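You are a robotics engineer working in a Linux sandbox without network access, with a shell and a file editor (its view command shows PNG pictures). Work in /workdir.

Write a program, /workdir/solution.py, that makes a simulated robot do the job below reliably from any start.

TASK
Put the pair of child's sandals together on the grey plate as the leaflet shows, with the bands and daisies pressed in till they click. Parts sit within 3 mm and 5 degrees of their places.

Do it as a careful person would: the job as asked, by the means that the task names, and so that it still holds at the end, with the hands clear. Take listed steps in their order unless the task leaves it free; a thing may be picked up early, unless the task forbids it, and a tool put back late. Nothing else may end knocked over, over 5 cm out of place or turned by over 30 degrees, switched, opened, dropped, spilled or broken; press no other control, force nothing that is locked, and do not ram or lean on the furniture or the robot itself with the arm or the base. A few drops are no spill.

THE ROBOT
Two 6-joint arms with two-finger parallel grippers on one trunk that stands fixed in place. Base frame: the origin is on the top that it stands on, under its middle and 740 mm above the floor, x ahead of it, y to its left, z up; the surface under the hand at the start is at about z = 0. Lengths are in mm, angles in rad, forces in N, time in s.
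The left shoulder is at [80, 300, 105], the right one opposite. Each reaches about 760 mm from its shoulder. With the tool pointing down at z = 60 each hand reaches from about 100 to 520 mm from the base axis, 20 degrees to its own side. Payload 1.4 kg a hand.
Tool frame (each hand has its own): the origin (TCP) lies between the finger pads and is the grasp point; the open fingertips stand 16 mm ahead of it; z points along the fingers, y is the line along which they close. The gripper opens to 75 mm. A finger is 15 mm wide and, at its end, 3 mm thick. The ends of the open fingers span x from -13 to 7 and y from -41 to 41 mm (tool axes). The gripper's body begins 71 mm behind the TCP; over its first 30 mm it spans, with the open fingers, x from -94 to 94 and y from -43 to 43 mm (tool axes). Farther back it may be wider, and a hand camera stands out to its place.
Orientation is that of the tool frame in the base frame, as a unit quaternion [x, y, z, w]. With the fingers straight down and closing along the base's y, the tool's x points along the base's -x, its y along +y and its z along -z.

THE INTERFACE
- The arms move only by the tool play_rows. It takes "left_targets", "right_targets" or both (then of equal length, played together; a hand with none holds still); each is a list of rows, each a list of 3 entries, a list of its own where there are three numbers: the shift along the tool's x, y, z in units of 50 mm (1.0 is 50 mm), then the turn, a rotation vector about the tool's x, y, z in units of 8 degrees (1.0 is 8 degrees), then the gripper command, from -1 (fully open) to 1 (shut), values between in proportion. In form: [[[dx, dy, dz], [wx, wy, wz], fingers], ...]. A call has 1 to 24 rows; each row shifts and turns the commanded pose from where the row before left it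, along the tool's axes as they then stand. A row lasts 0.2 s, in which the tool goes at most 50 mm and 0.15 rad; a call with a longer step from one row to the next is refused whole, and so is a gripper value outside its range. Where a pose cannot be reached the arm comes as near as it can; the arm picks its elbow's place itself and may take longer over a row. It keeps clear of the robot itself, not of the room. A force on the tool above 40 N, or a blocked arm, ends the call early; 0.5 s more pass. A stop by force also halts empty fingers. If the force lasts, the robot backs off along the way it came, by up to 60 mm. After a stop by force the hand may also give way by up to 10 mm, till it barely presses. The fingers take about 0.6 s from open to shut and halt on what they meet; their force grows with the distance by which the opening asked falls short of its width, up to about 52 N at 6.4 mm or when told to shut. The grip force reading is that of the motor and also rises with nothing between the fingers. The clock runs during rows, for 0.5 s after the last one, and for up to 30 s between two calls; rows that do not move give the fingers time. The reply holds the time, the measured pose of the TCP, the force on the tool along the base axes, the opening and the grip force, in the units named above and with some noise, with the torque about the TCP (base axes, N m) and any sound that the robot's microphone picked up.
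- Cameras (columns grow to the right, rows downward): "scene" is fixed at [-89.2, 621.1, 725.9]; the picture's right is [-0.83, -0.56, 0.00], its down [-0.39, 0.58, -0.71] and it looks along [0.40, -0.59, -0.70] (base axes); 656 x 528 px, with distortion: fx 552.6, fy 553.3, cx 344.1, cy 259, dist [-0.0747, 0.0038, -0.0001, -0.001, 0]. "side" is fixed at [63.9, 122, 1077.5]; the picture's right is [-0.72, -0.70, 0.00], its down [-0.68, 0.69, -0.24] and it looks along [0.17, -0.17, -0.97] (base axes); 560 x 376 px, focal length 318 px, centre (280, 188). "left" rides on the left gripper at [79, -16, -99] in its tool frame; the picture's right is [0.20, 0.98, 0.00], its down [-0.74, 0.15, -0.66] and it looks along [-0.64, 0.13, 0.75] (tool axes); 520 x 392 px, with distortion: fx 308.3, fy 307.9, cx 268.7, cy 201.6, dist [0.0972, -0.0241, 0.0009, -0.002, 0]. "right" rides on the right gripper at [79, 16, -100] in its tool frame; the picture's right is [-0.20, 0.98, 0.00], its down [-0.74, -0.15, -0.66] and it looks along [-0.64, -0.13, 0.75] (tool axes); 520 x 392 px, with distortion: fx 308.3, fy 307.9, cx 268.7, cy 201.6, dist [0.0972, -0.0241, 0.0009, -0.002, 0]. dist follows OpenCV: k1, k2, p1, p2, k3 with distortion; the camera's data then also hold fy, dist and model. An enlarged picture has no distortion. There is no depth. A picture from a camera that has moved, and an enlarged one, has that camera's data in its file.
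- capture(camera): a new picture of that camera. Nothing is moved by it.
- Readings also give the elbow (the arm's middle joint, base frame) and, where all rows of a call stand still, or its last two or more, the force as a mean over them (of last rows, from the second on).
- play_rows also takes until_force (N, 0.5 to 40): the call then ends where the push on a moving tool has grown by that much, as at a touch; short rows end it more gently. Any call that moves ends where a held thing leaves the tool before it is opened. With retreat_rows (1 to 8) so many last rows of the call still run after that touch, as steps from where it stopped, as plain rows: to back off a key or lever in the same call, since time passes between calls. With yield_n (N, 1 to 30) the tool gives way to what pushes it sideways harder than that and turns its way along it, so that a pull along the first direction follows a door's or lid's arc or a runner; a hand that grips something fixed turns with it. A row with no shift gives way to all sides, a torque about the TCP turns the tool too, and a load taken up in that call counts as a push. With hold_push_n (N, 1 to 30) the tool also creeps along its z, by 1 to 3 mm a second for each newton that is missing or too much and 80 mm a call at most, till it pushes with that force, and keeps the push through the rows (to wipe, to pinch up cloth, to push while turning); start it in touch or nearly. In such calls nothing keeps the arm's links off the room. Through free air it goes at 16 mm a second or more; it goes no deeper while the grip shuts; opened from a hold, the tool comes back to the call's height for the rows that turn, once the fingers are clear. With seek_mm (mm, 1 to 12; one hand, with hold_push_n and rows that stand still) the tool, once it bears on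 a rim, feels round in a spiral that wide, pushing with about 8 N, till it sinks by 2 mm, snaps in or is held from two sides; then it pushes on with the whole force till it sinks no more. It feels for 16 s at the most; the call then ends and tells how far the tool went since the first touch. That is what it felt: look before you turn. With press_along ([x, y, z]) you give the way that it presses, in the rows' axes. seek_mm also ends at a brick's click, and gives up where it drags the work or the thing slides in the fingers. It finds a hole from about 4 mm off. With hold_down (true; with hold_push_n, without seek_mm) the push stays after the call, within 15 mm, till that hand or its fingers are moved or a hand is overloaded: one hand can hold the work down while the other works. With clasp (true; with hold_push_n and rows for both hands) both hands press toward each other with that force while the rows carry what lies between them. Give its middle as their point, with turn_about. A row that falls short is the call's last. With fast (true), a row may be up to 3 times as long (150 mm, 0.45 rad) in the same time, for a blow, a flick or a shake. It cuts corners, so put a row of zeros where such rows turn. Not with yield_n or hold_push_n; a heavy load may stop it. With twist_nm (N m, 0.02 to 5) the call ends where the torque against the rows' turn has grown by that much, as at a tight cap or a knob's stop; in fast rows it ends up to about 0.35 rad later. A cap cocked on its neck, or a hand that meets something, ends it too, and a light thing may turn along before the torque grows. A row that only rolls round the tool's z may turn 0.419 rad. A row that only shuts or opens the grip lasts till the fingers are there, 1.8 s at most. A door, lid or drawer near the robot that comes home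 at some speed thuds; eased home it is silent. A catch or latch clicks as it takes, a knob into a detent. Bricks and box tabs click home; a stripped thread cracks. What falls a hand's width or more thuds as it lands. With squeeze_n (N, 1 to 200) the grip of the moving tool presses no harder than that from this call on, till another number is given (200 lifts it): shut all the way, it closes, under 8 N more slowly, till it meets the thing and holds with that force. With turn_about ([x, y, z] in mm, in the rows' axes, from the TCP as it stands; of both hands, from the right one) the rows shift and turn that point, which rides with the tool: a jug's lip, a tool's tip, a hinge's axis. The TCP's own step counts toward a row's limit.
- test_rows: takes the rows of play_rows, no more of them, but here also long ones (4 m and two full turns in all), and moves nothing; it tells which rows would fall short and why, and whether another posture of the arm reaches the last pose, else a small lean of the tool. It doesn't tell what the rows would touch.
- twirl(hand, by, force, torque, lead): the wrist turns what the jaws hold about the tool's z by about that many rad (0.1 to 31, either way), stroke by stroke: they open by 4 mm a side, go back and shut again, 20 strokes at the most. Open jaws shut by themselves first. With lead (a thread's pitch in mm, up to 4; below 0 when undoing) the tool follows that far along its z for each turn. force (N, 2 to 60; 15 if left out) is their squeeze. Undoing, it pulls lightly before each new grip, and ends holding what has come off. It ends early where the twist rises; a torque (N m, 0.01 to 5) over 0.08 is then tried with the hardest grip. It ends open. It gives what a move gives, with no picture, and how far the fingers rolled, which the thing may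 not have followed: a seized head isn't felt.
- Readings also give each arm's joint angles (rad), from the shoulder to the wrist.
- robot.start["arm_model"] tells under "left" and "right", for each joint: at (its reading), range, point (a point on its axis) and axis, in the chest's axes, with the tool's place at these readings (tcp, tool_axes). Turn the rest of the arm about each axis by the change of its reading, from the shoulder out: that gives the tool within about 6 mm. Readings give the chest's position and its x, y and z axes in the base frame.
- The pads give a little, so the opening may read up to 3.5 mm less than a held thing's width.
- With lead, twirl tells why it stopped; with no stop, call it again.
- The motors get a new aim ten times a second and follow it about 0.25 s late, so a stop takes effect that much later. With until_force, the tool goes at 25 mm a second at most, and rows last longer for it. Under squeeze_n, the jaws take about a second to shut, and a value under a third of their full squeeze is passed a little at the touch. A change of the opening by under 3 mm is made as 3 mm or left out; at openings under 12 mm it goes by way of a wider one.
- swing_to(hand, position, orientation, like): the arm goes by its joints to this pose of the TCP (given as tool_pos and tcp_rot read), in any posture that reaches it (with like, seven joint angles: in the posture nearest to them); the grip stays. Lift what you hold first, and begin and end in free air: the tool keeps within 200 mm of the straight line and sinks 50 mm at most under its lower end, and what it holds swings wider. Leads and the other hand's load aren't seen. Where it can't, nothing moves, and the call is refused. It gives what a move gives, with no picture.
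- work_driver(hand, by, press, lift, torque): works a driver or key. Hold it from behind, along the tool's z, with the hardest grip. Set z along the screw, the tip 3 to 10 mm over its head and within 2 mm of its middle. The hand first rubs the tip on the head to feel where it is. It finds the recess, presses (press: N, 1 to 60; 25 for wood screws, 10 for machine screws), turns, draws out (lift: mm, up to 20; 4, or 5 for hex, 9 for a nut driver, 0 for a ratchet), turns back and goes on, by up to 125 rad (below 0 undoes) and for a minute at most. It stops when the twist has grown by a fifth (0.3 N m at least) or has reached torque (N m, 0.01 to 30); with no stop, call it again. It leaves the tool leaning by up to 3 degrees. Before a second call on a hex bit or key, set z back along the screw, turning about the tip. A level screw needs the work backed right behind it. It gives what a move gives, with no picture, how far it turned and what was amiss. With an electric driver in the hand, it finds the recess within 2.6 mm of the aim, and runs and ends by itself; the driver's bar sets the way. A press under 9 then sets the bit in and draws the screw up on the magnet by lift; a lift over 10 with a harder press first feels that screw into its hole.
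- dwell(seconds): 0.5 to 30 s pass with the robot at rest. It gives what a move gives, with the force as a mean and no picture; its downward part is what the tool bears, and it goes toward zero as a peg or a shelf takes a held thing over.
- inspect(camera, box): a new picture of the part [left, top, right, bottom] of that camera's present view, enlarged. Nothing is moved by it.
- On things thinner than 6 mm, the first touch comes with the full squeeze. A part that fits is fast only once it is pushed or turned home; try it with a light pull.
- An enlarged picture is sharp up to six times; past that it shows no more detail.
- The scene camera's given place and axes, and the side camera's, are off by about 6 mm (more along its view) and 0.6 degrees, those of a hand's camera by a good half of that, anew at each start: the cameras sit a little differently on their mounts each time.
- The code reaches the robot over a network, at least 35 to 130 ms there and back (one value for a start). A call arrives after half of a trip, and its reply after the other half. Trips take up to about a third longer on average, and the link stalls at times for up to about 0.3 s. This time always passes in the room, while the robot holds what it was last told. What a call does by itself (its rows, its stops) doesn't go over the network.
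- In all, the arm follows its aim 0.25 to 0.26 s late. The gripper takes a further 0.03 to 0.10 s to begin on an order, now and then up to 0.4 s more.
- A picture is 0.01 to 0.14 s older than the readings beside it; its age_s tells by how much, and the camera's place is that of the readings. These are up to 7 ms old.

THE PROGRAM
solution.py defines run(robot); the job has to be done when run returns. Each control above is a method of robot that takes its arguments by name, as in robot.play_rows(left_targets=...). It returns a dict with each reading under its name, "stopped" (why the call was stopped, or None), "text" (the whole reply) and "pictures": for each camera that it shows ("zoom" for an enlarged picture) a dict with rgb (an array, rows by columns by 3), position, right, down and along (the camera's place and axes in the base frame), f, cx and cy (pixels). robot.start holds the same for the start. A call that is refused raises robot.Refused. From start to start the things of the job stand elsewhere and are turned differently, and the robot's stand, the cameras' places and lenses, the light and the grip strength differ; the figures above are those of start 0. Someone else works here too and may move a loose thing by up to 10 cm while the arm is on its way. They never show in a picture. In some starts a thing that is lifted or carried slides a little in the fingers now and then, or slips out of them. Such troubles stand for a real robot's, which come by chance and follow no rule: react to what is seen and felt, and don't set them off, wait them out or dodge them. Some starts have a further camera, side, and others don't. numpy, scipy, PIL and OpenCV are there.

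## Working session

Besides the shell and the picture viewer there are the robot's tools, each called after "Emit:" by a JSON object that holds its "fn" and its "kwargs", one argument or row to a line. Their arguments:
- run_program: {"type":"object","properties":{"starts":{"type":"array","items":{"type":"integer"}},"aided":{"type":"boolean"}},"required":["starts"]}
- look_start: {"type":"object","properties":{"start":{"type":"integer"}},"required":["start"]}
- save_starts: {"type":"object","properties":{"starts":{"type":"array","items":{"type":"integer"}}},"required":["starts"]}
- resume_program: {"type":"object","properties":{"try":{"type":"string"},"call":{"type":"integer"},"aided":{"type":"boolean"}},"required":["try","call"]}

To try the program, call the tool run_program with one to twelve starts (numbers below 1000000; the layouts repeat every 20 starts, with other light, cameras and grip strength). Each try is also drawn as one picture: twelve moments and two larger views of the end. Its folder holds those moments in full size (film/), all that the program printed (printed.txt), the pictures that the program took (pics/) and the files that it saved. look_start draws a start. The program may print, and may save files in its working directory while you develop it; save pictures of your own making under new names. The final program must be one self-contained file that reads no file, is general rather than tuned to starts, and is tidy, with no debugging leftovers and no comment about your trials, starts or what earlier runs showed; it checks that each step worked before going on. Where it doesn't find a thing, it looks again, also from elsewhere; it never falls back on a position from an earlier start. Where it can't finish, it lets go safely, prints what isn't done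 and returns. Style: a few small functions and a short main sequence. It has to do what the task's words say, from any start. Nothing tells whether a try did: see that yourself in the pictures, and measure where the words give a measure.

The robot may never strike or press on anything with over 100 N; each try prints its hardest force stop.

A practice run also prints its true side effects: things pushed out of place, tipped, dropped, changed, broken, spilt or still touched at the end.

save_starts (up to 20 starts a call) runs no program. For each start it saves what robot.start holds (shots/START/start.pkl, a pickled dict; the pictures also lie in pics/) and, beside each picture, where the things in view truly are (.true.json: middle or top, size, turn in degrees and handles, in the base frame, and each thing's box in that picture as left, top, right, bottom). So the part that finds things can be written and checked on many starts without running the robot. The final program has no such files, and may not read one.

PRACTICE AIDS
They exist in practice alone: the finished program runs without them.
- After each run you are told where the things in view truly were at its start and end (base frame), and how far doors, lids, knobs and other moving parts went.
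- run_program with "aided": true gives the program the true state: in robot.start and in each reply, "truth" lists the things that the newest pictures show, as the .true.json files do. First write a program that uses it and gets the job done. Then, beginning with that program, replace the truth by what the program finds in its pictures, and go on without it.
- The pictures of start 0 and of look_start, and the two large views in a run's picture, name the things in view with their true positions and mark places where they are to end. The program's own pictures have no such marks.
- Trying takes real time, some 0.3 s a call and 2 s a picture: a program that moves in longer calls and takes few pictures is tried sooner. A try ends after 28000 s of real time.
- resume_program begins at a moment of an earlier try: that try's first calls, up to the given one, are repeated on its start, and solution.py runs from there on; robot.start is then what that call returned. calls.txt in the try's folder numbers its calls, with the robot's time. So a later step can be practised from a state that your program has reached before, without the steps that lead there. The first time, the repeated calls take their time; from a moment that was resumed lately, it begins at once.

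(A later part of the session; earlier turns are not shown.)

```bash
cd /workdir; sed -n '/checkpoint.*12, .daisy/,$p' runs/041_start5/printed.txt | cut -c1-230 | head -70; cat mo.py mp.py
```

```text
== checkpoint 1065 (12, 'daisy', 'left') t=1163
[1066] pick daisy left right [0. 0. 3.] 22.9 tilt 2.0 at [342.  67.  13.   1.  -2.  11.] skew [0. 0. 0.] cost 0.0
[1069] way right 2
[1070]  refine 178 daisy 1.00/113 [2.0, -1.7, 1.4, -1.1, 1.8, -0.2]
[1073]  refine 179 daisy 0.92/109 [0.5, 0.2, 0.4, 0.1, 0.1, -0.2]
[1075] closed in [ 0.69  0.41  0.01 -0.08 -0.03 -0.04] None
[1077] grip right width 22.8 for 22.9 force 29.1
[1080]  refine 180 daisy 0.71/59 [-0.3, -0.3, 0.5, -0.2, 0.4, 0.1]
[1085] way left 2
[1087]  refine 181 daisy 0.48/63 [0.5, -1.1, 1.5, -0.3, 0.3, 1.0] | footbed 0.94/16 [-0.2, 2.2, -1.5, 0.5, -0.2, 0.5] | instep 0.89/49  | middle 0.94/74  | toe 1.00/130 
[1087]  refine 182 daisy 0.51/71 [0.0, 0.3, -0.3, -0.2, -0.0, -0.0] | footbed 0.95/20 [0.2, 0.4, -0.4, 0.2, -0.1, -0.0] | instep 0.91/52  | middle 0.95/75  | toe 0.99/135 
[1087]    miss [-1.8  2.1 29.7 -1.4  0.7 -0. ] 2.7
[1091]  refine 183 daisy 0.50/72 [-2.0, 1.5, -2.7, 0.3, 2.5, 0.6] | footbed 1.00/13 [0.9, -0.3, -0.2, -0.1, -0.2, 0.2] | instep 0.81/30  | middle 0.90/123  | toe 0.99/136 
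[1091]  refine 184 daisy 0.50/73 [-0.1, 0.0, -0.2, -1.0, 0.6, 0.3] | footbed 1.00/13 [0.2, -0.0, -0.0, -0.0, -0.1, -0.0] | instep 0.84/32  | middle 0.91/124  | toe 0.99/132 
[1091]    miss [-2.3  3.  11.6  0.7  3.3  0.6] 4.0
[1095]  refine 185 daisy 0.34/60 [-0.3, -0.0, -1.3, -0.4, -0.1, -0.3] | footbed 1.00/14 [-0.5, 0.9, 0.5, 0.1, -0.1, 0.1] | instep 0.81/30  | middle 0.91/142  | toe 0.98/105 
[1095]  refine 186 daisy 0.49/76 [-1.5, 1.3, -2.4, -0.6, -0.3, -0.9] | footbed 1.00/15 [0.0, 0.0, 0.1, 0.0, -0.0, 0.0] | instep 0.81/30  | middle 0.91/142  | toe 0.98/105 
[1095]    miss [ 0.1 -1.   6.1  0.3  2.3 -0. ] 1.0
[1099] in None None
[1099]    miss [ 2.1 -2.6 -2.9 -0.3 -0.3 -0.3] 3.4
[1101]  refine 187 daisy 0.33/60 [0.4, 0.4, 1.2, 0.1, -1.3, 0.6] | footbed 0.82/14 [0.7, -1.7, -1.0, -0.2, -0.0, -0.2] | instep 0.88/43  | middle 0.93/131  | toe 0.99/80 
[1101]  refine 188 daisy 0.48/61 [0.5, -0.8, 0.5, -0.9, 0.2, 1.7] | footbed 0.88/14 [0.0, -0.2, -0.2, -0.0, -0.0, 0.0] | instep 0.86/44  | middle 0.94/132  | toe 0.99/88 
[1101]    miss [ 2.2 -1.8  2.3  3.  10.5  5. ] 1.9
[1106]  refine 189 daisy 0.16/33 [-0.9, -0.7, -1.2, -0.4, 4.4, 1.4] | footbed 1.00/22 [-0.4, 0.9, 0.6, 0.1, -0.0, 0.1] | instep 0.88/35  | middle 0.96/134  | toe 0.98/128 
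[1106]  refine 190 daisy 0.31/55 [-0.2, 1.2, 0.2, 0.1, 0.3, 0.4] | footbed 1.00/21 [-0.1, 0.0, 0.2, 0.0, 0.0, -0.0] | instep 0.82/33  | middle 0.96/134  | toe 0.98/137 
[1106] TROUBLE it is not where it should be None
[1108] way left 2
[1125] way left 2
[1128] way left 2
[1207] TROUBLE it is nowhere to be seen None
[1227] way left 2
[1231] way left 2
[1310] TROUBLE it is nowhere to be seen None
[1322] TROUBLE no grasp reaches it None
[1421] TROUBLE no grasp reaches it None
[1445] TROUBLE no grasp reaches it None
[1467] TROUBLE no grasp reaches it None
[1567] TROUBLE no grasp reaches it None
[1591] TROUBLE no grasp reaches it None
[1692] TROUBLE it is nowhere to be seen None
[1795] TROUBLE it is nowhere to be seen None
[1898] TROUBLE it is nowhere to be seen None
[2001] TROUBLE no grasp reaches it None
[2013] TROUBLE no grasp reaches it None
Stopped: the left daisy could not be set in: no grasp reaches it. Not done: left daisy, right daisy
.                                                                                                                                                                                                                                     
clicks 6 troubles 14 errors 0 heard []
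import cv2,numpy as np,sys
run=sys.argv[1];I=[cv2.imread(f'/workdir/runs/{run}/r{int(n):03d}.jpg') for n in sys.argv[2:]]
T=[]
for n,i in zip(sys.argv[2:],I):
    for k in range(i.shape[1]//520):
        t=i[:,520*k:520*k+520].copy();cv2.putText(t,n,(5,20),0,.7,(0,255,255),2);T.append(t)
c=4 if len(T)>6 else 3 if len(T) in(3,5) else 2
T+=[T[0]*0]*(-len(T)%c)
cv2.imwrite('/workdir/pics/m.png',np.vstack([np.hstack(T[i:i+c]) for i in range(0,len(T),c)]))
import cv2,numpy as np,sys,glob
run=glob.glob(f'/workdir/runs/{sys.argv[1]}*')[0]
T=[]
for n in sys.argv[2:]:
    f=glob.glob(f'{run}/pics/{int(n):03d}_*.png')[0];t=cv2.resize(cv2.imread(f),(520,392));cv2.putText(t,n,(5,20),0,.7,(0,255,255),2);T.append(t)
c=3 if len(T)>4 or len(T)==3 else 2
T+=[T[0]*0]*(-len(T)%c)
cv2.imwrite('/workdir/pics/m.png',np.vstack([np.hstack(T[i:i+c]) for i in range(0,len(T),c)]))
```

```bash
cd /workdir; python mo.py 041_start5 179 180 182 184 186 188 190
```

```text
(no output)
```

View /workdir/pics/m.png

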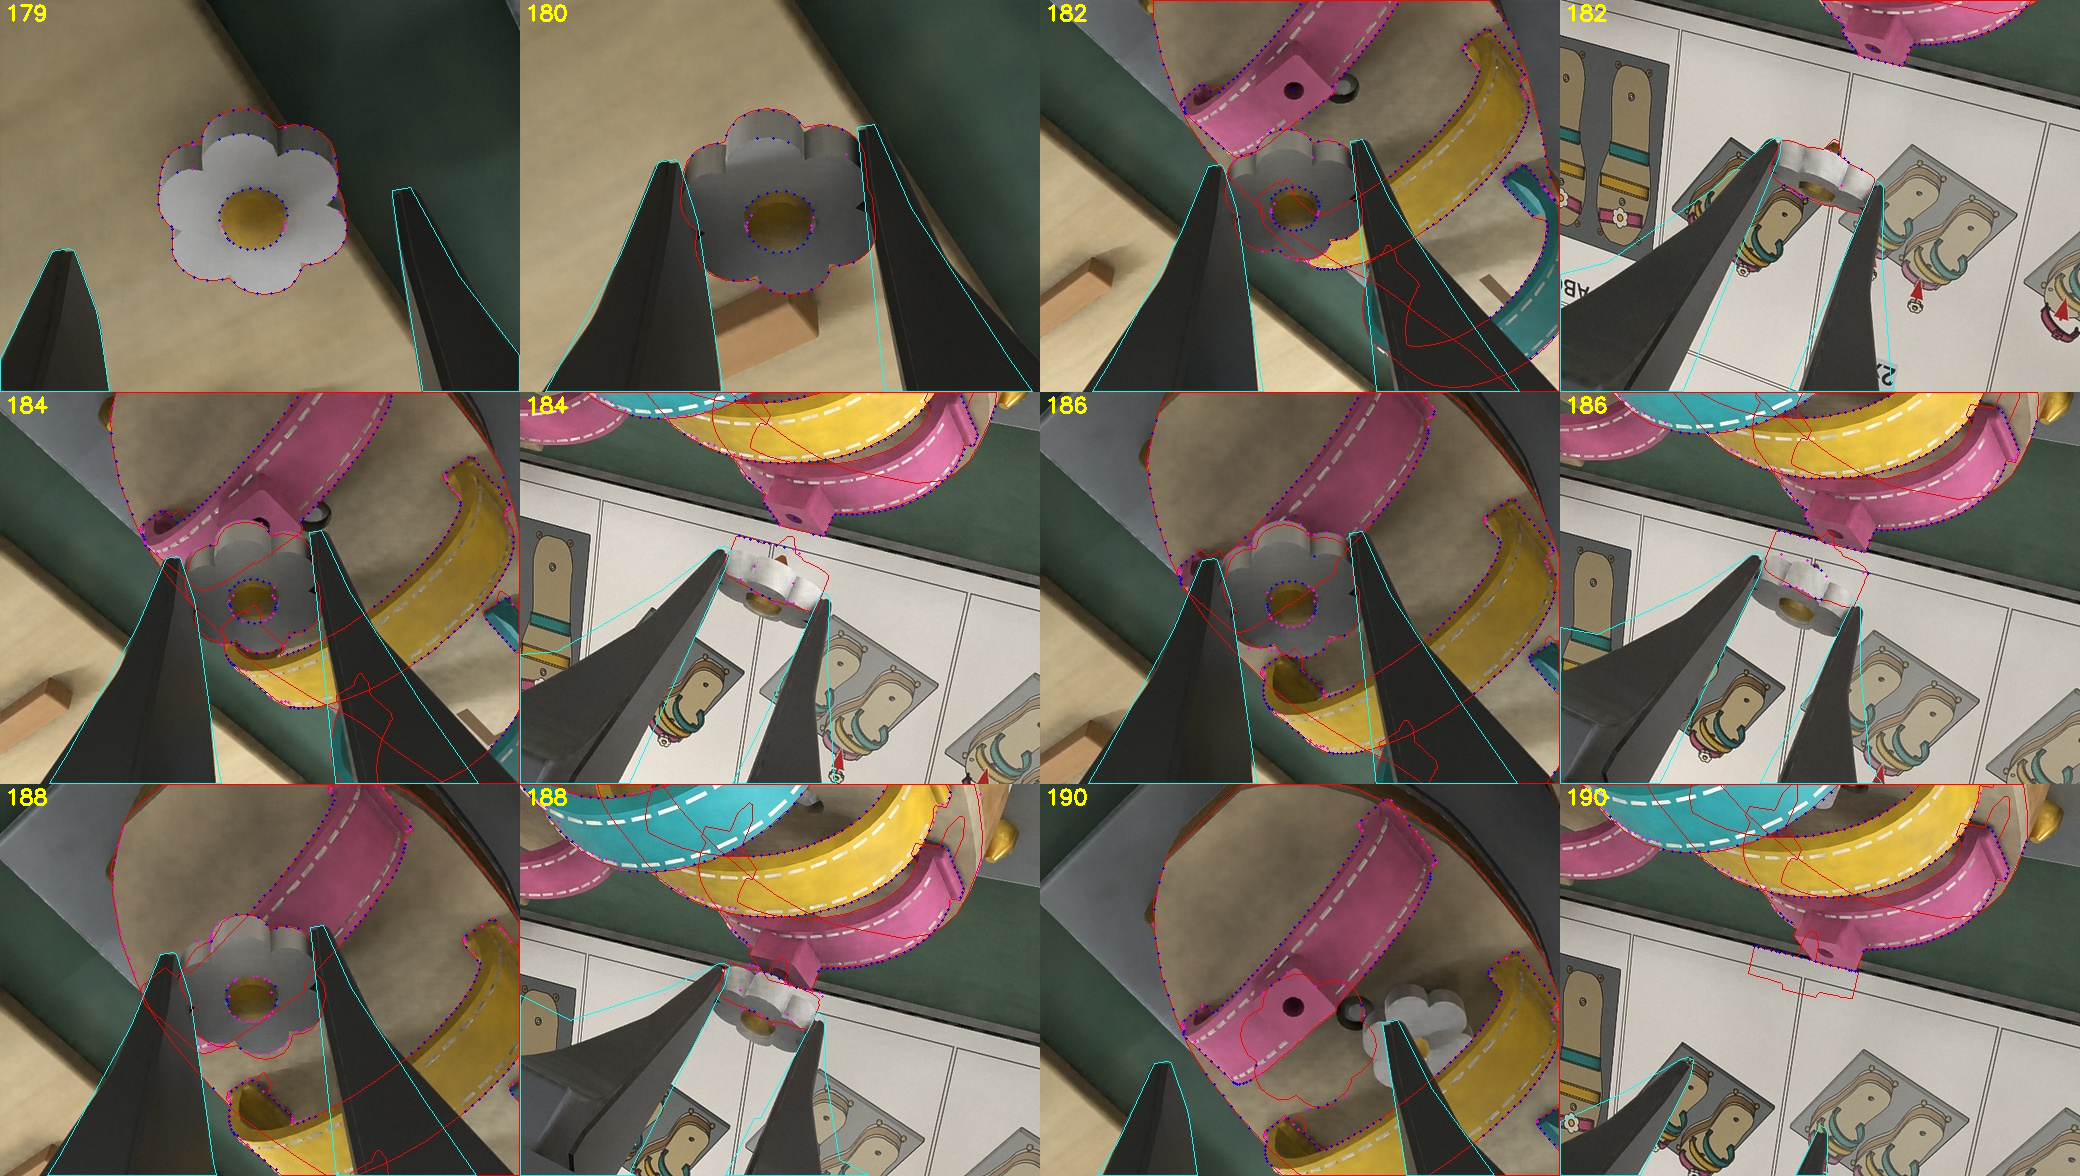

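```bash
cd /workdir; python mo.py 041_start10 152 154 155 157 158 159 163 168 ; sed -n '150,379p' src/c_vision.py
```

```text
class View:
    """A picture of a hand's camera, freed of distortion, with the postures of the arms at that time."""

    def __init__(self, picture, side, postures, balance=1.):
        self.side, self.postures, self.arm = side, postures, postures[side].arm
        self.focal = np.array([picture['f'], picture.get('fy', picture['f'])])
        self.centre = np.array([picture['cx'], picture['cy']]) - .5
        self.rgb = picture['rgb'].astype(np.float32) * np.float32(balance)
        self.size = self.rgb.shape[1::-1]
        self.blind = np.zeros(self.rgb.shape[:2], np.uint8)
        if 'dist' in picture:
            K = np.c_[np.r_[np.diag(self.focal), [[0, 0]]], np.r_[self.centre, 1]]
            maps = cv2.initUndistortRectifyMap(K, np.array(picture['dist'], float), None, K, self.size, cv2.CV_32FC1)
            self.rgb = cv2.remap(self.rgb, *maps, cv2.INTER_CUBIC, borderMode=cv2.BORDER_REPLICATE).clip(0)
            self.blind = cv2.remap(self.blind, *maps, cv2.INTER_NEAREST, borderValue=1)
        self.blind[[0, -1]] = self.blind[:, [0, -1]] = 1
        self.maps = {}

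    def camera(self):
        return self.postures[self.side].tool() @ self.arm.mount.T

    def effects(self):
        return self.postures[self.side].effects() + [(self.arm.mount, twists(self.camera()))]

    def relative(self, body):
        return inv(self.camera()) @ body.where(self.postures)

    def pixels(self, points):
        """The pixels of points given in the camera's frame."""
        return points[..., :2] / np.maximum(points[..., 2:], 10) * self.focal + self.centre

    def project(self, points):
        return self.pixels(apply(inv(self.camera()), points))

    def rays(self, uv):
        local = np.concatenate([(uv - self.centre) / self.focal, np.ones(uv.shape[:-1] + (1,))], -1)
        return unit(local) @ self.camera()[:3, :3].T

    def on_level(self, uv, z):
        eye, rays = self.camera()[:3, 3], self.rays(uv)
        return eye + rays * ((z - eye[2]) / np.minimum(rays[..., 2], -1e-3))[..., None]

    def map(self, name):
        if name not in self.maps:
            level = colour_map(cv2.GaussianBlur(self.rgb, (0, 0), .7), name)
            if name in ('teal', 'yellow', 'pink'):
                level = cv2.morphologyEx(level, cv2.MORPH_CLOSE, disc(self.focal[0] / 220))
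            self.maps[name] = level
        return self.maps[name]

    def draw(self, shape, T, mask=None):
        """The mask of a shape whose pose in the camera's frame is T."""
        mask = np.zeros_like(self.blind) if mask is None else mask
        points = apply(T, shape.corners)
        corners = np.round(self.pixels(points) * 16).astype(np.int32)
        facing = ((shape.normals @ T[:3, :3].T) * points[shape.ends - 1]).sum(1) < 0
        for i in np.flatnonzero(facing):
            cv2.fillPoly(mask, [corners[shape.ends[i] - len(shape.faces[i]):shape.ends[i]]], 1, shift=4)
        return mask

    def grippers(self):
        mask = np.zeros_like(self.blind)
        for posture in self.postures.values():
            T = inv(self.camera()) @ posture.tool()
            pieces = gripper_pieces(posture.arm.side, posture.opening)[:7 if posture.arm is self.arm else None]
            balls = [centre + at_height(circle(LIMB - 8), 0) for centre in apply(inv(self.camera()), posture.arm.limbs(posture.q))]
            for points in [apply(T, piece) for piece in pieces] + balls:
                if points[:, 2].min() > 20:
                    cv2.fillConvexPoly(mask, cv2.convexHull(np.round(self.pixels(points)).astype(np.int32)), 1)
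        return mask

    def clear(self, covers=(), margin=1.5):
        """The pixels that neither a gripper nor one of the covering bodies hides."""
        mask = self.grippers()
        for body in covers:
            if self.sees(body):
                self.draw(body.shape, self.relative(body), mask)
        return 1 - (grow(mask, margin * self.focal[0] / 140) | grow(self.blind, 3))

    def sees(self, body):
        centre = apply(self.relative(body), body.shape.centre)
        reach = 1.5 * body.shape.radius * self.focal[0] / max(centre[2], 10)
        return centre[2] > 20 and (abs(self.pixels(centre) - np.divide(self.size, 2)) < np.divide(self.size, 2) + reach).all()


# ---------------------------------------------------------------- measuring and fitting

class Sighting:
    """Points of a body, each with a line in a picture on which it was seen to lie."""

    def __init__(self, view, body, found, expected, tolerance):
        self.view, self.body, self.expected, self.tolerance = view, body, expected, tolerance
        self.points, self.uv, self.normals, self.weights = [np.concatenate(part) for part in zip(*found)]

    def misses(self):
        uv = self.view.pixels(apply(self.view.relative(self.body), self.points))
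        return ((uv - self.uv) * self.normals).sum(1)

    def agreement(self):
        return self.weights[abs(self.misses()) < 1.5 * self.tolerance].sum()

    def equations(self, lenience):
        """The normal equations for a twist of the body; a blur that swells its outline evenly is let pass."""
        C, tolerance = self.view.camera(), self.tolerance * lenience
        world = apply(self.body.where(self.view.postures), self.points)
        local = apply(inv(C), world)
        misses = ((self.view.pixels(local) - self.uv) * self.normals).sum(1)
        slope = self.normals * self.view.focal / local[:, 2:]
        slope = np.c_[slope, -(slope * local[:, :2]).sum(1) / local[:, 2]] @ C[:3, :3].T
        J = np.c_[slope, np.cross(world, slope)]
        weights = self.weights / (1 + (misses / tolerance) ** 2) ** 2 / tolerance ** 2
        swell = weights * (self.weights == 1)
        pull = J.T @ swell / (swell.sum() + (2 / self.tolerance) ** 2)
        return J.T @ (J * weights[:, None]) - np.outer(pull, J.T @ swell), J.T @ (misses * weights) - pull * (misses @ swell)


NOTHING = (np.zeros((0, 3)), np.zeros((0, 2)), np.zeros((0, 2)), np.zeros(0))


def find_rim(view, shape, T, colour, rim, clear, reach):
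    """Looks across each visible edge for the step out of the body's colour."""
    points = apply(T, rim[:, 0])
    tangent, outward, first, second, twin = np.moveaxis(rim[:, 1:] @ T[:3, :3].T, 1, 0)
    front = [(normal * points).sum(1) < 0 for normal in (first, second)]
    uv = view.pixels(points)
    normals = unit(view.pixels(points + .1 * tangent) - uv)[:, ::-1] * (1, -1)
    normals *= np.sign((normals * (view.pixels(points + .1 * outward) - uv)).sum(1))[:, None]
    keep = (front[0] != front[1]) & (points[:, 2] > 20) & (sample(clear, uv) > 0)
    apart = abs((normals * (view.pixels(points + twin) - uv)).sum(1)) * ((outward * points).sum(1) < 0)
    keep &= (apart < reach / 3) | (apart > 2.4 * reach)
    if colour == 'eye':
        keep &= T[:3, 2] @ unit(T[:3, 3]) < -.3
    elif rim[:, 4].any():
        keep &= sample(view.draw(getattr(shape, 'coloured', shape), T), uv + 2 * normals) == 0
    if not keep.any():
        return NOTHING, 0
    uv, normals = uv[keep], normals[keep]
    steps = np.arange(-reach - 3, reach + 3.1, .5)
    lines = uv[:, None] + steps[:, None] * normals[:, None]
    level = sample(view.map(colour), lines)
    change = length(gaussian_filter1d(sample(view.rgb, lines), 1.5, axis=1, order=1))
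    score = np.clip(np.roll(level, 4, 1) - np.roll(level, -4, 1), 0, .7) * (sample(clear, lines) > 0)
    score *= (change >= np.roll(change, 1, 1)) & (change >= np.roll(change, -1, 1)) & (abs(steps) <= reach)
    best = (score * change ** .5 / (1 + (steps / reach) ** 2)).argmax(1)
    i = np.arange(len(uv))
    before, peak, after = [change[i, (best + k) % len(steps)] for k in (-1, 0, 1)]
    offset = steps[best] + .25 * np.clip((after - before) / np.maximum(2 * peak - before - after, 1e-6), -1, 1)
    good = score[i, best] > .12
    return (rim[keep, 0][good], (uv + offset[:, None] * normals)[good], normals[good], np.ones(good.sum())), len(uv)


def find_holes(view, shape, T, clear, reach):
    """Finds the middle of each visible hole from its dark disc and then from its rim."""
    found, expected = [NOTHING], 0
    rays, radii = at_height(circle(1, 24), 0), np.arange(-1.6, 1.61, .1)
    for *place, radius in shape.holes:
        local = apply(T, place)
        if T[:3, 2] @ unit(local) > -.25 or not sample(clear, view.pixels(apply(T, place + radius * rays))).all():
            continue
        expected += 16
        middle, wide = np.array(place), min(reach * local[2] / view.focal[0], 12)
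        grid = np.arange(-wide - 2 * radius, wide + 2 * radius, .5)
        patch = middle + np.stack(np.broadcast_arrays(grid[None], grid[:, None], 0), -1)
        dark = sample(view.map('dark'), view.pixels(apply(T, patch)))
        blob = cv2.GaussianBlur(dark, (0, 0), 1.2 * radius) - cv2.GaussianBlur(dark, (0, 0), 3 * radius)
        middle = patch.reshape(-1, 3)[(blob * (length(patch - middle) <= wide + .5)).argmax()]
        for _ in range(3):
            lines = middle + rays[:, None] * (radius + radii)[:, None]
            light = sample(view.rgb, view.pixels(apply(T, lines))).mean(-1)
            rise = gaussian_filter1d(light, 2, axis=1, order=1)
            weights = np.maximum(rise - .6 * rise.max(1, keepdims=True), 0) + 1e-9
            offsets = weights @ radii / weights.sum(1)
            move = 2 * offsets @ rays / len(rays)
            middle = middle + move
        round_enough = (offsets - rays @ move).std() < .3 and abs(offsets.mean()) < .6
        if round_enough and np.median(light[:, 0] / light[:, -1].clip(1)) < .85:
            found.append((np.array([place] * 2), view.pixels(apply(T, [middle] * 2)), np.eye(2), np.full(2, 8.)))
    return found, expected


def measure(view, body, clear, reach):
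    """Looks for a body's holes and edges within so many mm of where they are expected."""
    T = view.relative(body)
    reach = max(reach * view.focal[0] / max(apply(T, body.shape.centre)[2], 60), 2.5)
    found, expected = find_holes(view, body.shape, T, clear, reach)
    for colour, rim in body.shape.rims:
        edges, count = find_rim(view, body.shape, T, colour, rim, clear, reach)
        found.append(edges)
        expected += count
    return Sighting(view, body, found, expected, reach / 3)


def solve(sightings, unknowns, lenience=1., rounds=2):
    """Changes the unknowns so that the bodies' points fall where they were seen."""
    index = {id(unknown): slice(6 * i, 6 * i + 6) for i, unknown in enumerate(unknowns)}
    stiffness = np.concatenate([unknown.spread for unknown in unknowns]) ** -2
    for _ in range(rounds):
        H, g = np.diag(stiffness), stiffness * np.concatenate([unknown.error() for unknown in unknowns])
        for sighting in sightings:
            effect = np.zeros((6, len(g)))
            for sign, effects in ((1, sighting.body.effects(sighting.view.postures)), (-1, sighting.view.effects())):
                for unknown, twist in effects:
                    if id(unknown) in index:
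                        effect[:, index[id(unknown)]] += sign * twist
            curvature, gradient = sighting.equations(lenience)
            H += effect.T @ curvature @ effect
            g += effect.T @ gradient
        for unknown, change in zip(unknowns, np.linalg.solve(H, -g).reshape(-1, 6)):
            unknown.step(change)


def plays(views):
    return list({id(p.play): p.play for view in views for p in view.postures.values()}.values())


def track(watched, unknowns, reaches):
    """Measures bodies in the clear parts of pictures and fits in turn, each time nearer to the expected edges."""
    sightings = []
    for reach in reaches:
        sightings = [measure(view, body, clear, reach) for view, body, clear in watched]
        solve(sightings, unknowns)
    return sightings


def support(sightings, body):
    """The share of a body's expected edges that were found in place, and their number."""
    own = [s for s in sightings if s.body is body]
    agreeing = sum(s.agreement() for s in own)
    return agreeing / max(sum(s.expected for s in own), 1), agreeing
```

View /workdir/pics/m.png

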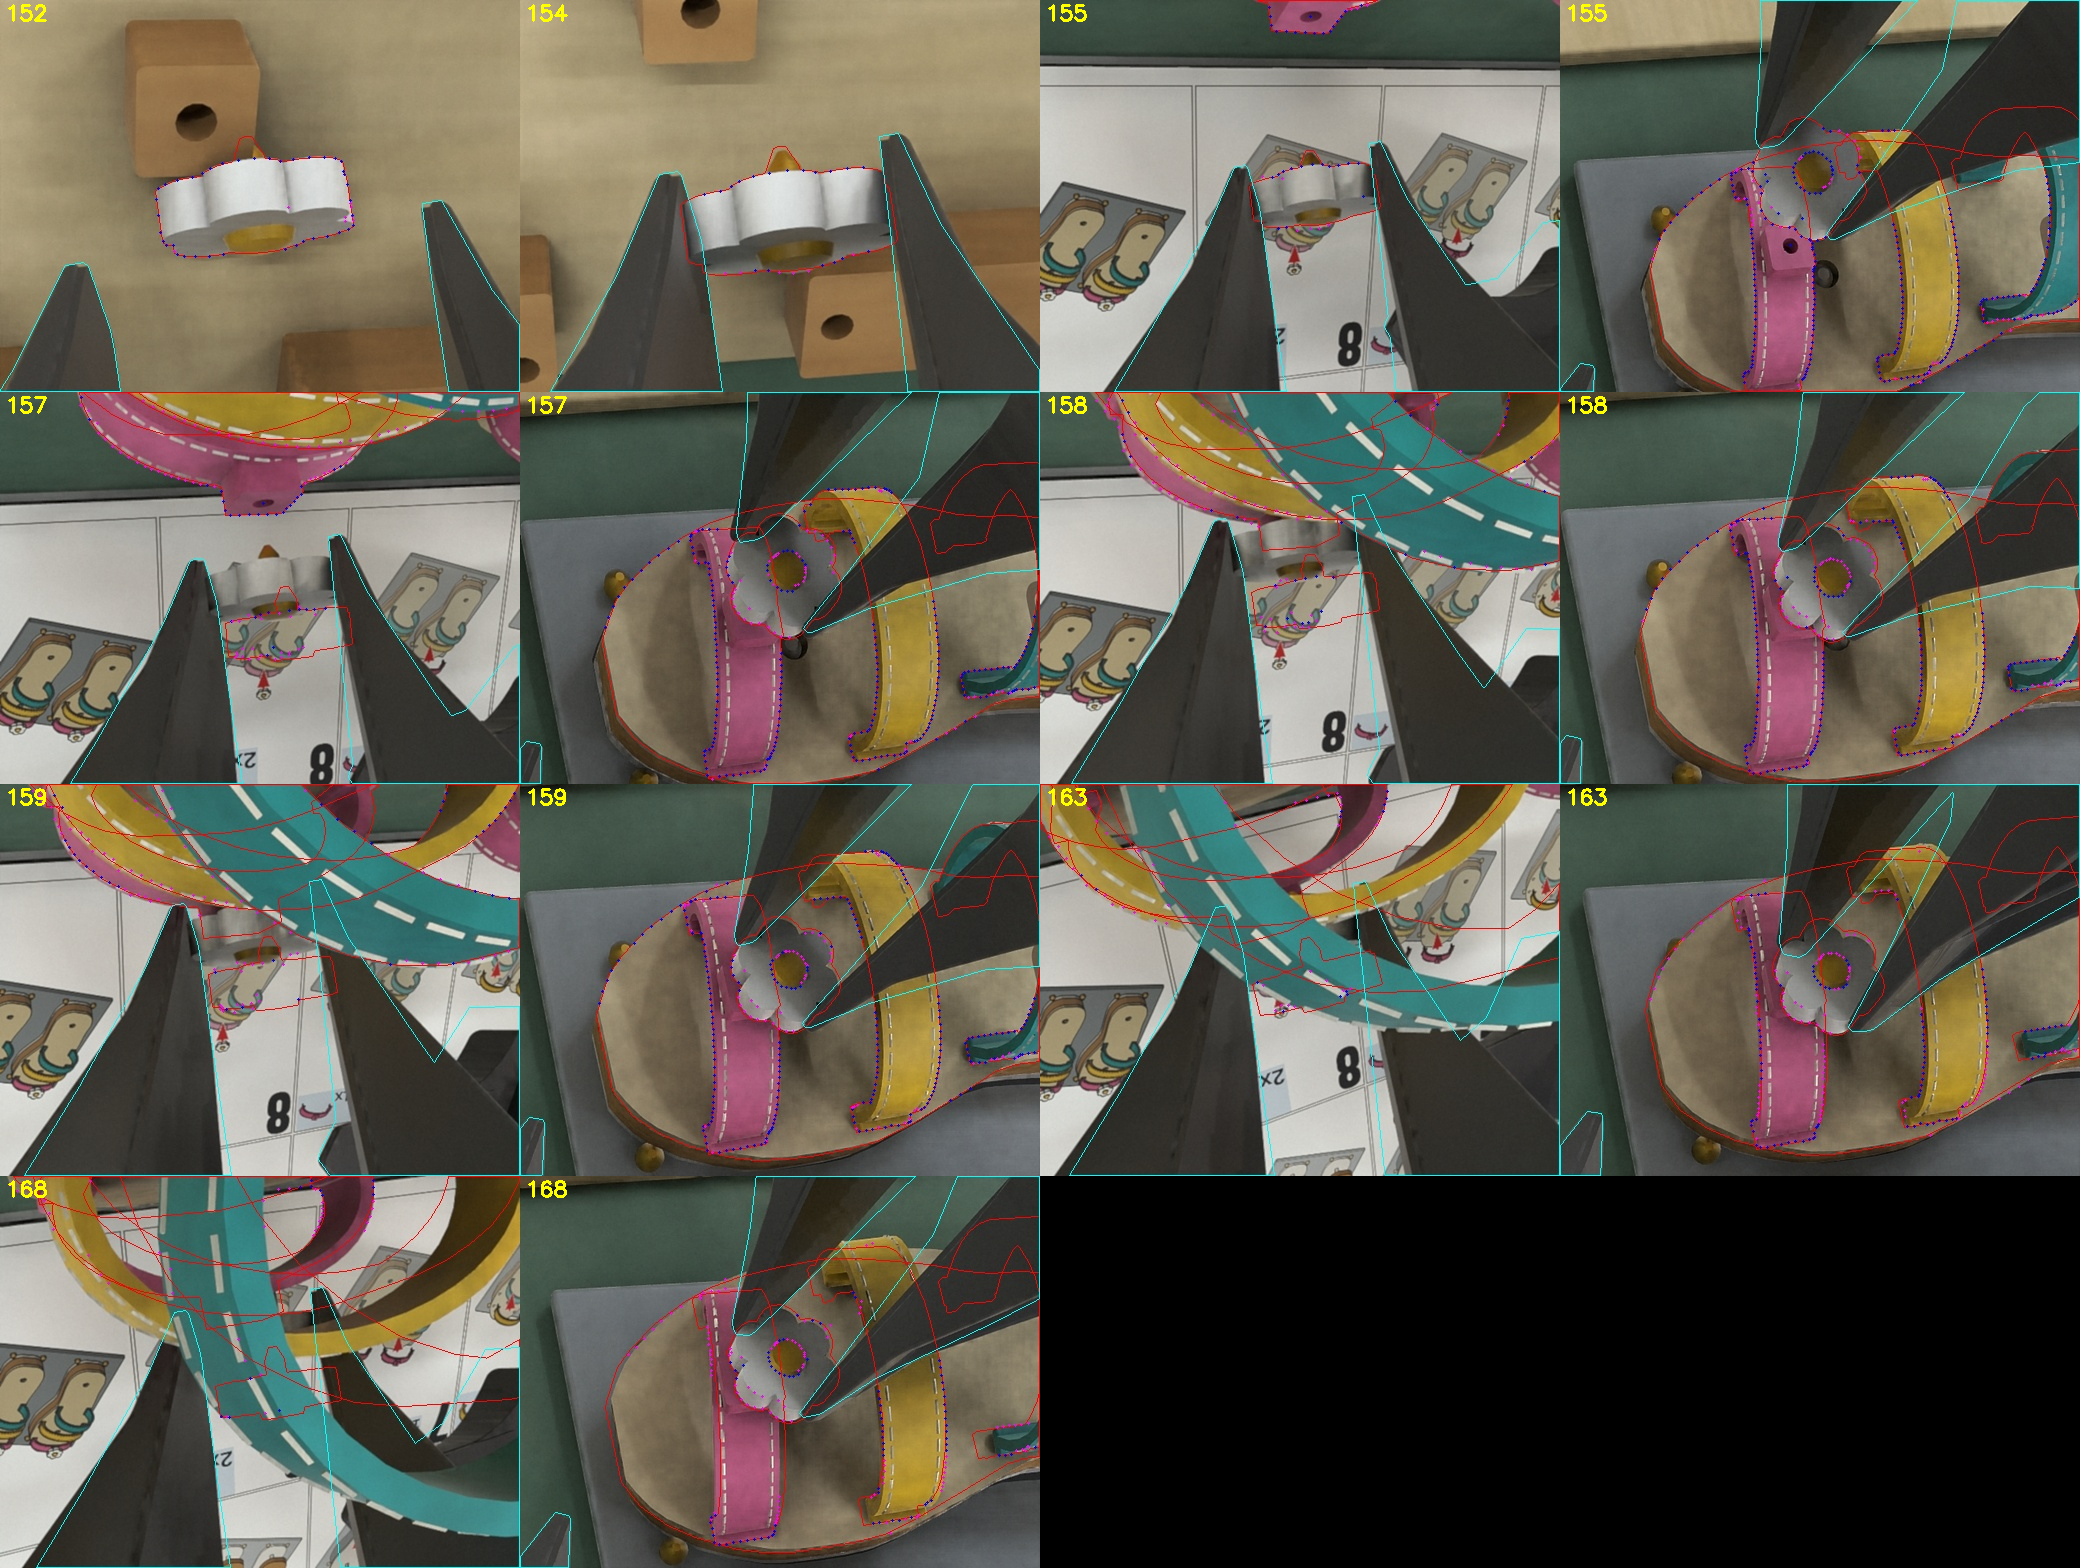

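```bash
cd /workdir; cat src/b_shapes.py
```

```text
# ---------------------------------------------------------------- the shapes of the things (left sandal; x to the toe)

OUTLINE = np.array([
    (104.9, 6.8), (100.4, 15.3), (96, 19.9), (87.8, 26.2), (78.6, 31.4), (70.7, 34.9), (61.4, 37.3), (50.4, 39),
    (35.6, 40.4), (27, 39.9), (14.1, 38.2), (4.1, 36.4), (-7.7, 33.3), (-15.8, 32.3), (-25.7, 32), (-43.7, 30.2),
    (-51.7, 29.5), (-65.6, 29.5), (-76.6, 29.9), (-82.5, 28.8), (-93.5, 25.2), (-98.8, 21.1), (-101.8, 17.8),
    (-104.8, 10.9), (-104.9, -7.9), (-102, -15.6), (-96.2, -21.6), (-89, -25.2), (-77.7, -27.9), (-67.6, -27.8),
    (-58.6, -27.4), (-27.7, -24.1), (-16.7, -23.7), (-8.8, -24.9), (9, -31.5), (23, -36.4), (33.9, -39.4),
    (42.1, -40.1), (54.2, -40.1), (62.2, -39.8), (70.3, -38.5), (77.4, -36.4), (88.4, -31.4), (95.2, -26.9),
    (101.2, -20.9), (104.9, -13.6)])
HOLES = np.array([(-71.1, 1.35), (52.55, -.8), (-6.1, 27.4), (-6.2, -19.1), (33.8, 33.9), (33.55, -32.8),
                  (68.6, 27.6), (76.3, -31.7)])
PINS = np.array([(-103, 23.6), (-103, -21.8), (93.5, 28.2), (97, -30.8)])
THICKNESS = {'tread': 6.1, 'cork': 14., 'footbed': 5.}
PLATE_TOP, SOLE_OFFSET, RAIL_TOP = 8., 49.1, 16.
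ARCHES = {'instep': (2, 28.58, 19.4, 26.4), 'middle': (4, 34.04, 8.8, 22.), 'toe': (6, 29.85, 5.6, 16.1)}
COLOURS = {'instep': 'teal', 'middle': 'yellow', 'toe': 'pink', 'daisy': 'pale'}
BAND_WIDTH, BAND_WALL, PEG_LENGTH, SOCKET_TOP = 16., 3.15, 12., 29.5
PETAL, DAISY_THICKNESS, DAISY_PEG = (7.2, 5.2), 6., 6.
FINGER = np.array([(16, 5, -4.5, 1.3, 1.3), (14.5, 6.6, -6.5, 2.1, 2.1), (-4.5, 7.6, -25, 4.95, 7.7),
                   (-30, 8.6, -53, 11.5, 17), (-46, 9.3, -98, 16, 24), (-66, 10, -99, 20, 25)])


def circle(radius, n=16):
    angles = np.arange(n) * 2 * np.pi / n
    return radius * np.c_[np.cos(angles), np.sin(angles)]


def rectangle(x0, x1, y0, y1):
    return np.array([(x1, y1), (x0, y1), (x0, y0), (x1, y0)], float)


def at_height(outline, z):
    return np.c_[outline, np.full(len(outline), z)]


def prism(outline, bottom, top):
    return np.array([at_height(outline, bottom), at_height(outline, top)])


def spindle(centre, profile):
    return np.array([at_height(circle(radius, 12) + centre, z) for radius, z in profile])


def along(start, end, spacing):
    n = int(np.ceil(length(end - start) / spacing))
    return start + (np.arange(n)[:, None] + .5) / n * (end - start)


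def fill(polygon, spacing):
    """Points that cover a flat polygon and its border."""
    border = np.vstack([polygon] + [along(a, b, spacing) for a, b in zip(polygon, np.roll(polygon, -1, 0))])
    first = unit(polygon[1] - polygon[0])
    axes = np.array([first, unit(np.cross(first, np.cross(polygon, np.roll(polygon, -1, 0)).sum(0)))])
    flat = ((polygon - polygon[0]) @ axes.T).astype(np.float32)
    grid = itertools.product(*[np.arange(a + spacing / 2, b, spacing) for a, b in zip(flat.min(0), flat.max(0))])
    inner = [p for p in grid if cv2.pointPolygonTest(flat, p, False) > 0]
    return np.vstack([border, polygon[0] + np.reshape(inner, (-1, 2)) @ axes])


def thin_out(points, spacing):
    return points[np.unique(np.round(points / spacing), axis=0, return_index=True)[1]]


def painted_rim(outline, z, spacing):
    """Edge points of a figure on a level face: place, direction, outward, two faces' normals, way to a twin edge."""
    points, up = at_height(outline, z), np.array([0, 0, 1.])
    sense = np.sign(cv2.contourArea(outline.astype(np.float32), oriented=True))
    return np.array([(p, unit(b - a), sense * np.cross(unit(b - a), up), up, up * 0, up * 0)
                     for a, b in zip(points, np.roll(points, -1, 0)) for p in along(a, b, spacing)])


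def slab_rim(outline, thickness, spacing):
    """The upper and the lower edge of a slab, which can be mistaken for each other."""
    upper, lower = painted_rim(outline, thickness, spacing), painted_rim(outline, 0, spacing)
    upper[:, 5, 2], lower[:, 5, 2], lower[:, 3] = -thickness, thickness, lower[:, 2]
    return np.vstack([upper, lower])


class Shape:
    """A solid made of stacks of rings, with the rims and holes that a camera can find on it and the marks that have to fit."""

    def __init__(self, pieces, spacing, rims=(), holes=(), marks=()):
        self.faces, self.spacing, self.rims, self.holes = [], spacing, list(rims), np.reshape(holes, (-1, 4))
        self.marks = np.array(marks)
        for rings in pieces:
            faces = [rings[0][::-1], rings[-1]]
            faces += [np.array([a[i - 1], a[i], b[i], b[i - 1]]) for a, b in zip(rings, rings[1:]) for i in range(len(a))]
            volume = sum(face[0] @ np.cross(face, np.roll(face, -1, 0)).sum(0) for face in faces)
            self.faces += [face if volume > 0 else face[::-1] for face in faces]
        self.normals = unit(np.array([np.cross(face, np.roll(face, -1, 0)).sum(0) for face in self.faces]))
        self.corners = np.vstack(self.faces)
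        self.ends = np.cumsum([len(face) for face in self.faces])
        self.cloud = thin_out(np.vstack([fill(face, spacing) for face in self.faces]), spacing * .7)
        self.centre, self.crown = self.cloud.mean(0), np.array([0, 0, self.corners[:, 2].max()])
        self.radius = length(self.corners - self.centre).max()

    def edges(self):
        seen, points = {}, []
        for face, normal in zip(self.faces, self.normals):
            for a, b in zip(face, np.roll(face, -1, 0)):
                other = seen.get((tuple(b), tuple(a)))
                seen[tuple(a), tuple(b)] = normal
                if other is not None and other @ normal < .9999:
                    points += [(p, unit(b - a), unit(normal + other), normal, other, p * 0)
                               for p in along(a, b, self.spacing)]
        return np.array(points)


def sole_shape(kind, side):
    outline, holes, top = OUTLINE * (1, SIDE[side]), HOLES * (1, SIDE[side]), THICKNESS[kind]
    slab = prism(outline, 0, top)
    if kind == 'tread':
        posts = [spindle(hole, [(4, top), (4, 22), (2, 25)]) for hole in holes[:2]]
        return Shape([slab] + posts, 4, [('white', slab_rim(outline, top, 4))], marks=at_height(PINS * (1, SIDE[side]), 0))
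    radii = [4.15] * 2 + [2. if kind == 'cork' else 2.7] * 6
    rims = [('bright', slab_rim(outline, top, 4))] if kind == 'footbed' else []
    return Shape([slab], 4, rims, np.c_[at_height(holes, top), radii], at_height(holes[:2], 0))


def peg_places(kind, side):
    """The two pegs of a band in the frame of the sole."""
    first = ARCHES[kind][0]
    return HOLES[first:first + 2] * (1, SIDE[side])


def arch(kind, side, n=25):
    """The middle line of a band's arch and the outward normals along it."""
    _, across, middle, rise = ARCHES[kind]
    span = np.diff(peg_places(kind, side), axis=0)[0]
    angles = np.linspace(-1, 1, n) * np.arccos((2 - middle) / rise)
    y, z = across * np.sin(angles), middle + rise * np.cos(angles)
    normals = unit(np.c_[0 * y, np.sin(angles) / across, np.cos(angles) / rise])
    return np.c_[y * span[0] / span[1], y, z], normals


def band_shape(kind, side):
    line, normals = arch(kind, side)
    section = rectangle(-1, 1, -1, 1) * (BAND_WIDTH / 2, BAND_WALL / 2)
    pegs = peg_places(kind, side) - peg_places(kind, side).mean(0)
    pieces = [np.array([[p + (u, 0, 0) + v * normal for u, v in section] for p, normal in zip(line, normals)])]
    pieces += [prism(rectangle(-8, 8, -3.7, 3.7) + peg, 0, 2.5) for peg in pegs]
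    if kind == 'toe':
        pieces.append(prism(rectangle(-5.9, 5.9, -5.9, 5.9), line[:, 2].max(), SOCKET_TOP))
    leather = Shape(pieces, 2)
    pieces += [spindle(peg, [(.6, -PEG_LENGTH), (2, 3.5 - PEG_LENGTH), (2, 0)]) for peg in pegs]
    shape = Shape(pieces, 2, [(COLOURS[kind], leather.edges())], [(0, 0, SOCKET_TOP, 2)] * (kind == 'toe'), at_height(pegs, -PEG_LENGTH))
    shape.coloured = leather
    return shape


def daisy_shape():
    angles = np.linspace(-1.28, 1.28, 8)[:-1]
    petal = np.c_[PETAL[0] + PETAL[1] * np.cos(angles), PETAL[1] * np.sin(angles)]
    outline = np.vstack([petal @ turn('z', (k + .5) * np.pi / 3)[:2, :2].T for k in range(6)])
    flower = prism(outline, 0, DAISY_THICKNESS)
    eye = spindle((0, 0), [(4.5, DAISY_THICKNESS), (4, DAISY_THICKNESS + 1.5)])
    petals, rim = Shape([flower], 2), Shape([eye], 1.5).edges()
    rims = [('white', slab_rim(outline, DAISY_THICKNESS, 2)), ('pale', petals.edges()), ('eye', rim)]
    shape = Shape([flower, eye, spindle((0, 0), [(.8, -DAISY_PEG), (2, -3.5), (2, 0)])], 2, rims, marks=[(0, 0, -DAISY_PEG)])
    shape.coloured = petals
    return shape


def plate_shape():
    slab = prism(rectangle(-117.2, 117.2, -99.1, 99.1), -PLATE_TOP, 0)
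    prints = np.vstack([painted_rim((OUTLINE + (0, SOLE_OFFSET)) * (1, s), 0, 4) for s in (1, -1)])
    pins = [spindle((pin + (0, SOLE_OFFSET)) * (1, s), [(3.7, 0), (3.5, 4), (1, 8)]) for pin in PINS for s in (1, -1)]
    shape = Shape([slab] + pins, 4, [('dark', prints), ('grey', Shape([slab], 6).edges())])
    return shape


def board_shape(side):
    """A parts board with its rails and holders, in the frame of the cork platform that lies on it."""
    blocks = [(-108, 192, -154, 156, 8), (120, 133, -56, -43, 21)]
    blocks += [(169, 188, y0, y1, 22) for y0, y1 in ((80, 138), (-30, 41), (-144, -66))]
    blocks += [(x, x + 9, y - half, y + half, RAIL_TOP) for y in (-100, 0, 100) for x, half in ((-74, 16), (41, 25))]
    return Shape([prism(rectangle(*block[:4]) * (1, SIDE[side]), -RAIL_TOP, block[4] - RAIL_TOP) for block in blocks], 4)


def leaflet_shape():
    sheet = apply(turn('y', -60 * DEGREE), prism(rectangle(0, 297, -210, 210), -2, 0))
    shape = Shape([sheet], 4)
    shape.rims = [('pale', shape.edges()[::3])]
    return shape


def finger_rings(sign, opening=0.):
    """A finger as sections across the tool's z."""
    return np.array([at_height(np.array([(front, thin), (back, thick), (back, 0), (front, 0)]) * (1, sign), z)
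                     for z, front, back, thin, thick in FINGER]) + (0, sign * opening * .507, 0)


def finger_shape(sign):
    shape = Shape([finger_rings(sign)[:3]], 1)
    edges = shape.edges()
    shape.rims = [('dark', edges[edges[:, 0, 2] > -3])]
    return shape


def gripper_pieces(side, opening):
    """The corners of the convex pieces of a gripper: the fingers, their guide, the motor and the camera."""
    def box(*ranges):
        return np.array(list(itertools.product(*ranges)), float)

    y = -16 * SIDE[side]
    fingers = [np.vstack(finger_rings(sign, opening)[part]) for sign in (1, -1) for part in ([0, 1, 2], [2, 3], [3, 4, 5])]
    return fingers + [box((-100, 11), (-43, 43), (-63, -92)), box((-100, -8), (-37, 37), (-92, -185)),
                      box((-10, 90), (y - 14, y + 14), (-112, -145)), box((68, 108), (y - 18, y + 18), (-90, -130))]


def make_shapes():
    shapes = {'plate': plate_shape(), 'leaflet': leaflet_shape(), 1: finger_shape(1), -1: finger_shape(-1)}
    for side in SIDE:
        shapes.update({(kind, side): sole_shape(kind, side) for kind in THICKNESS})
        shapes.update({(kind, side): band_shape(kind, side) for kind in ARCHES})
        shapes.update({('daisy', side): daisy_shape(), ('board', side): board_shape(side)})
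    return shapes
```

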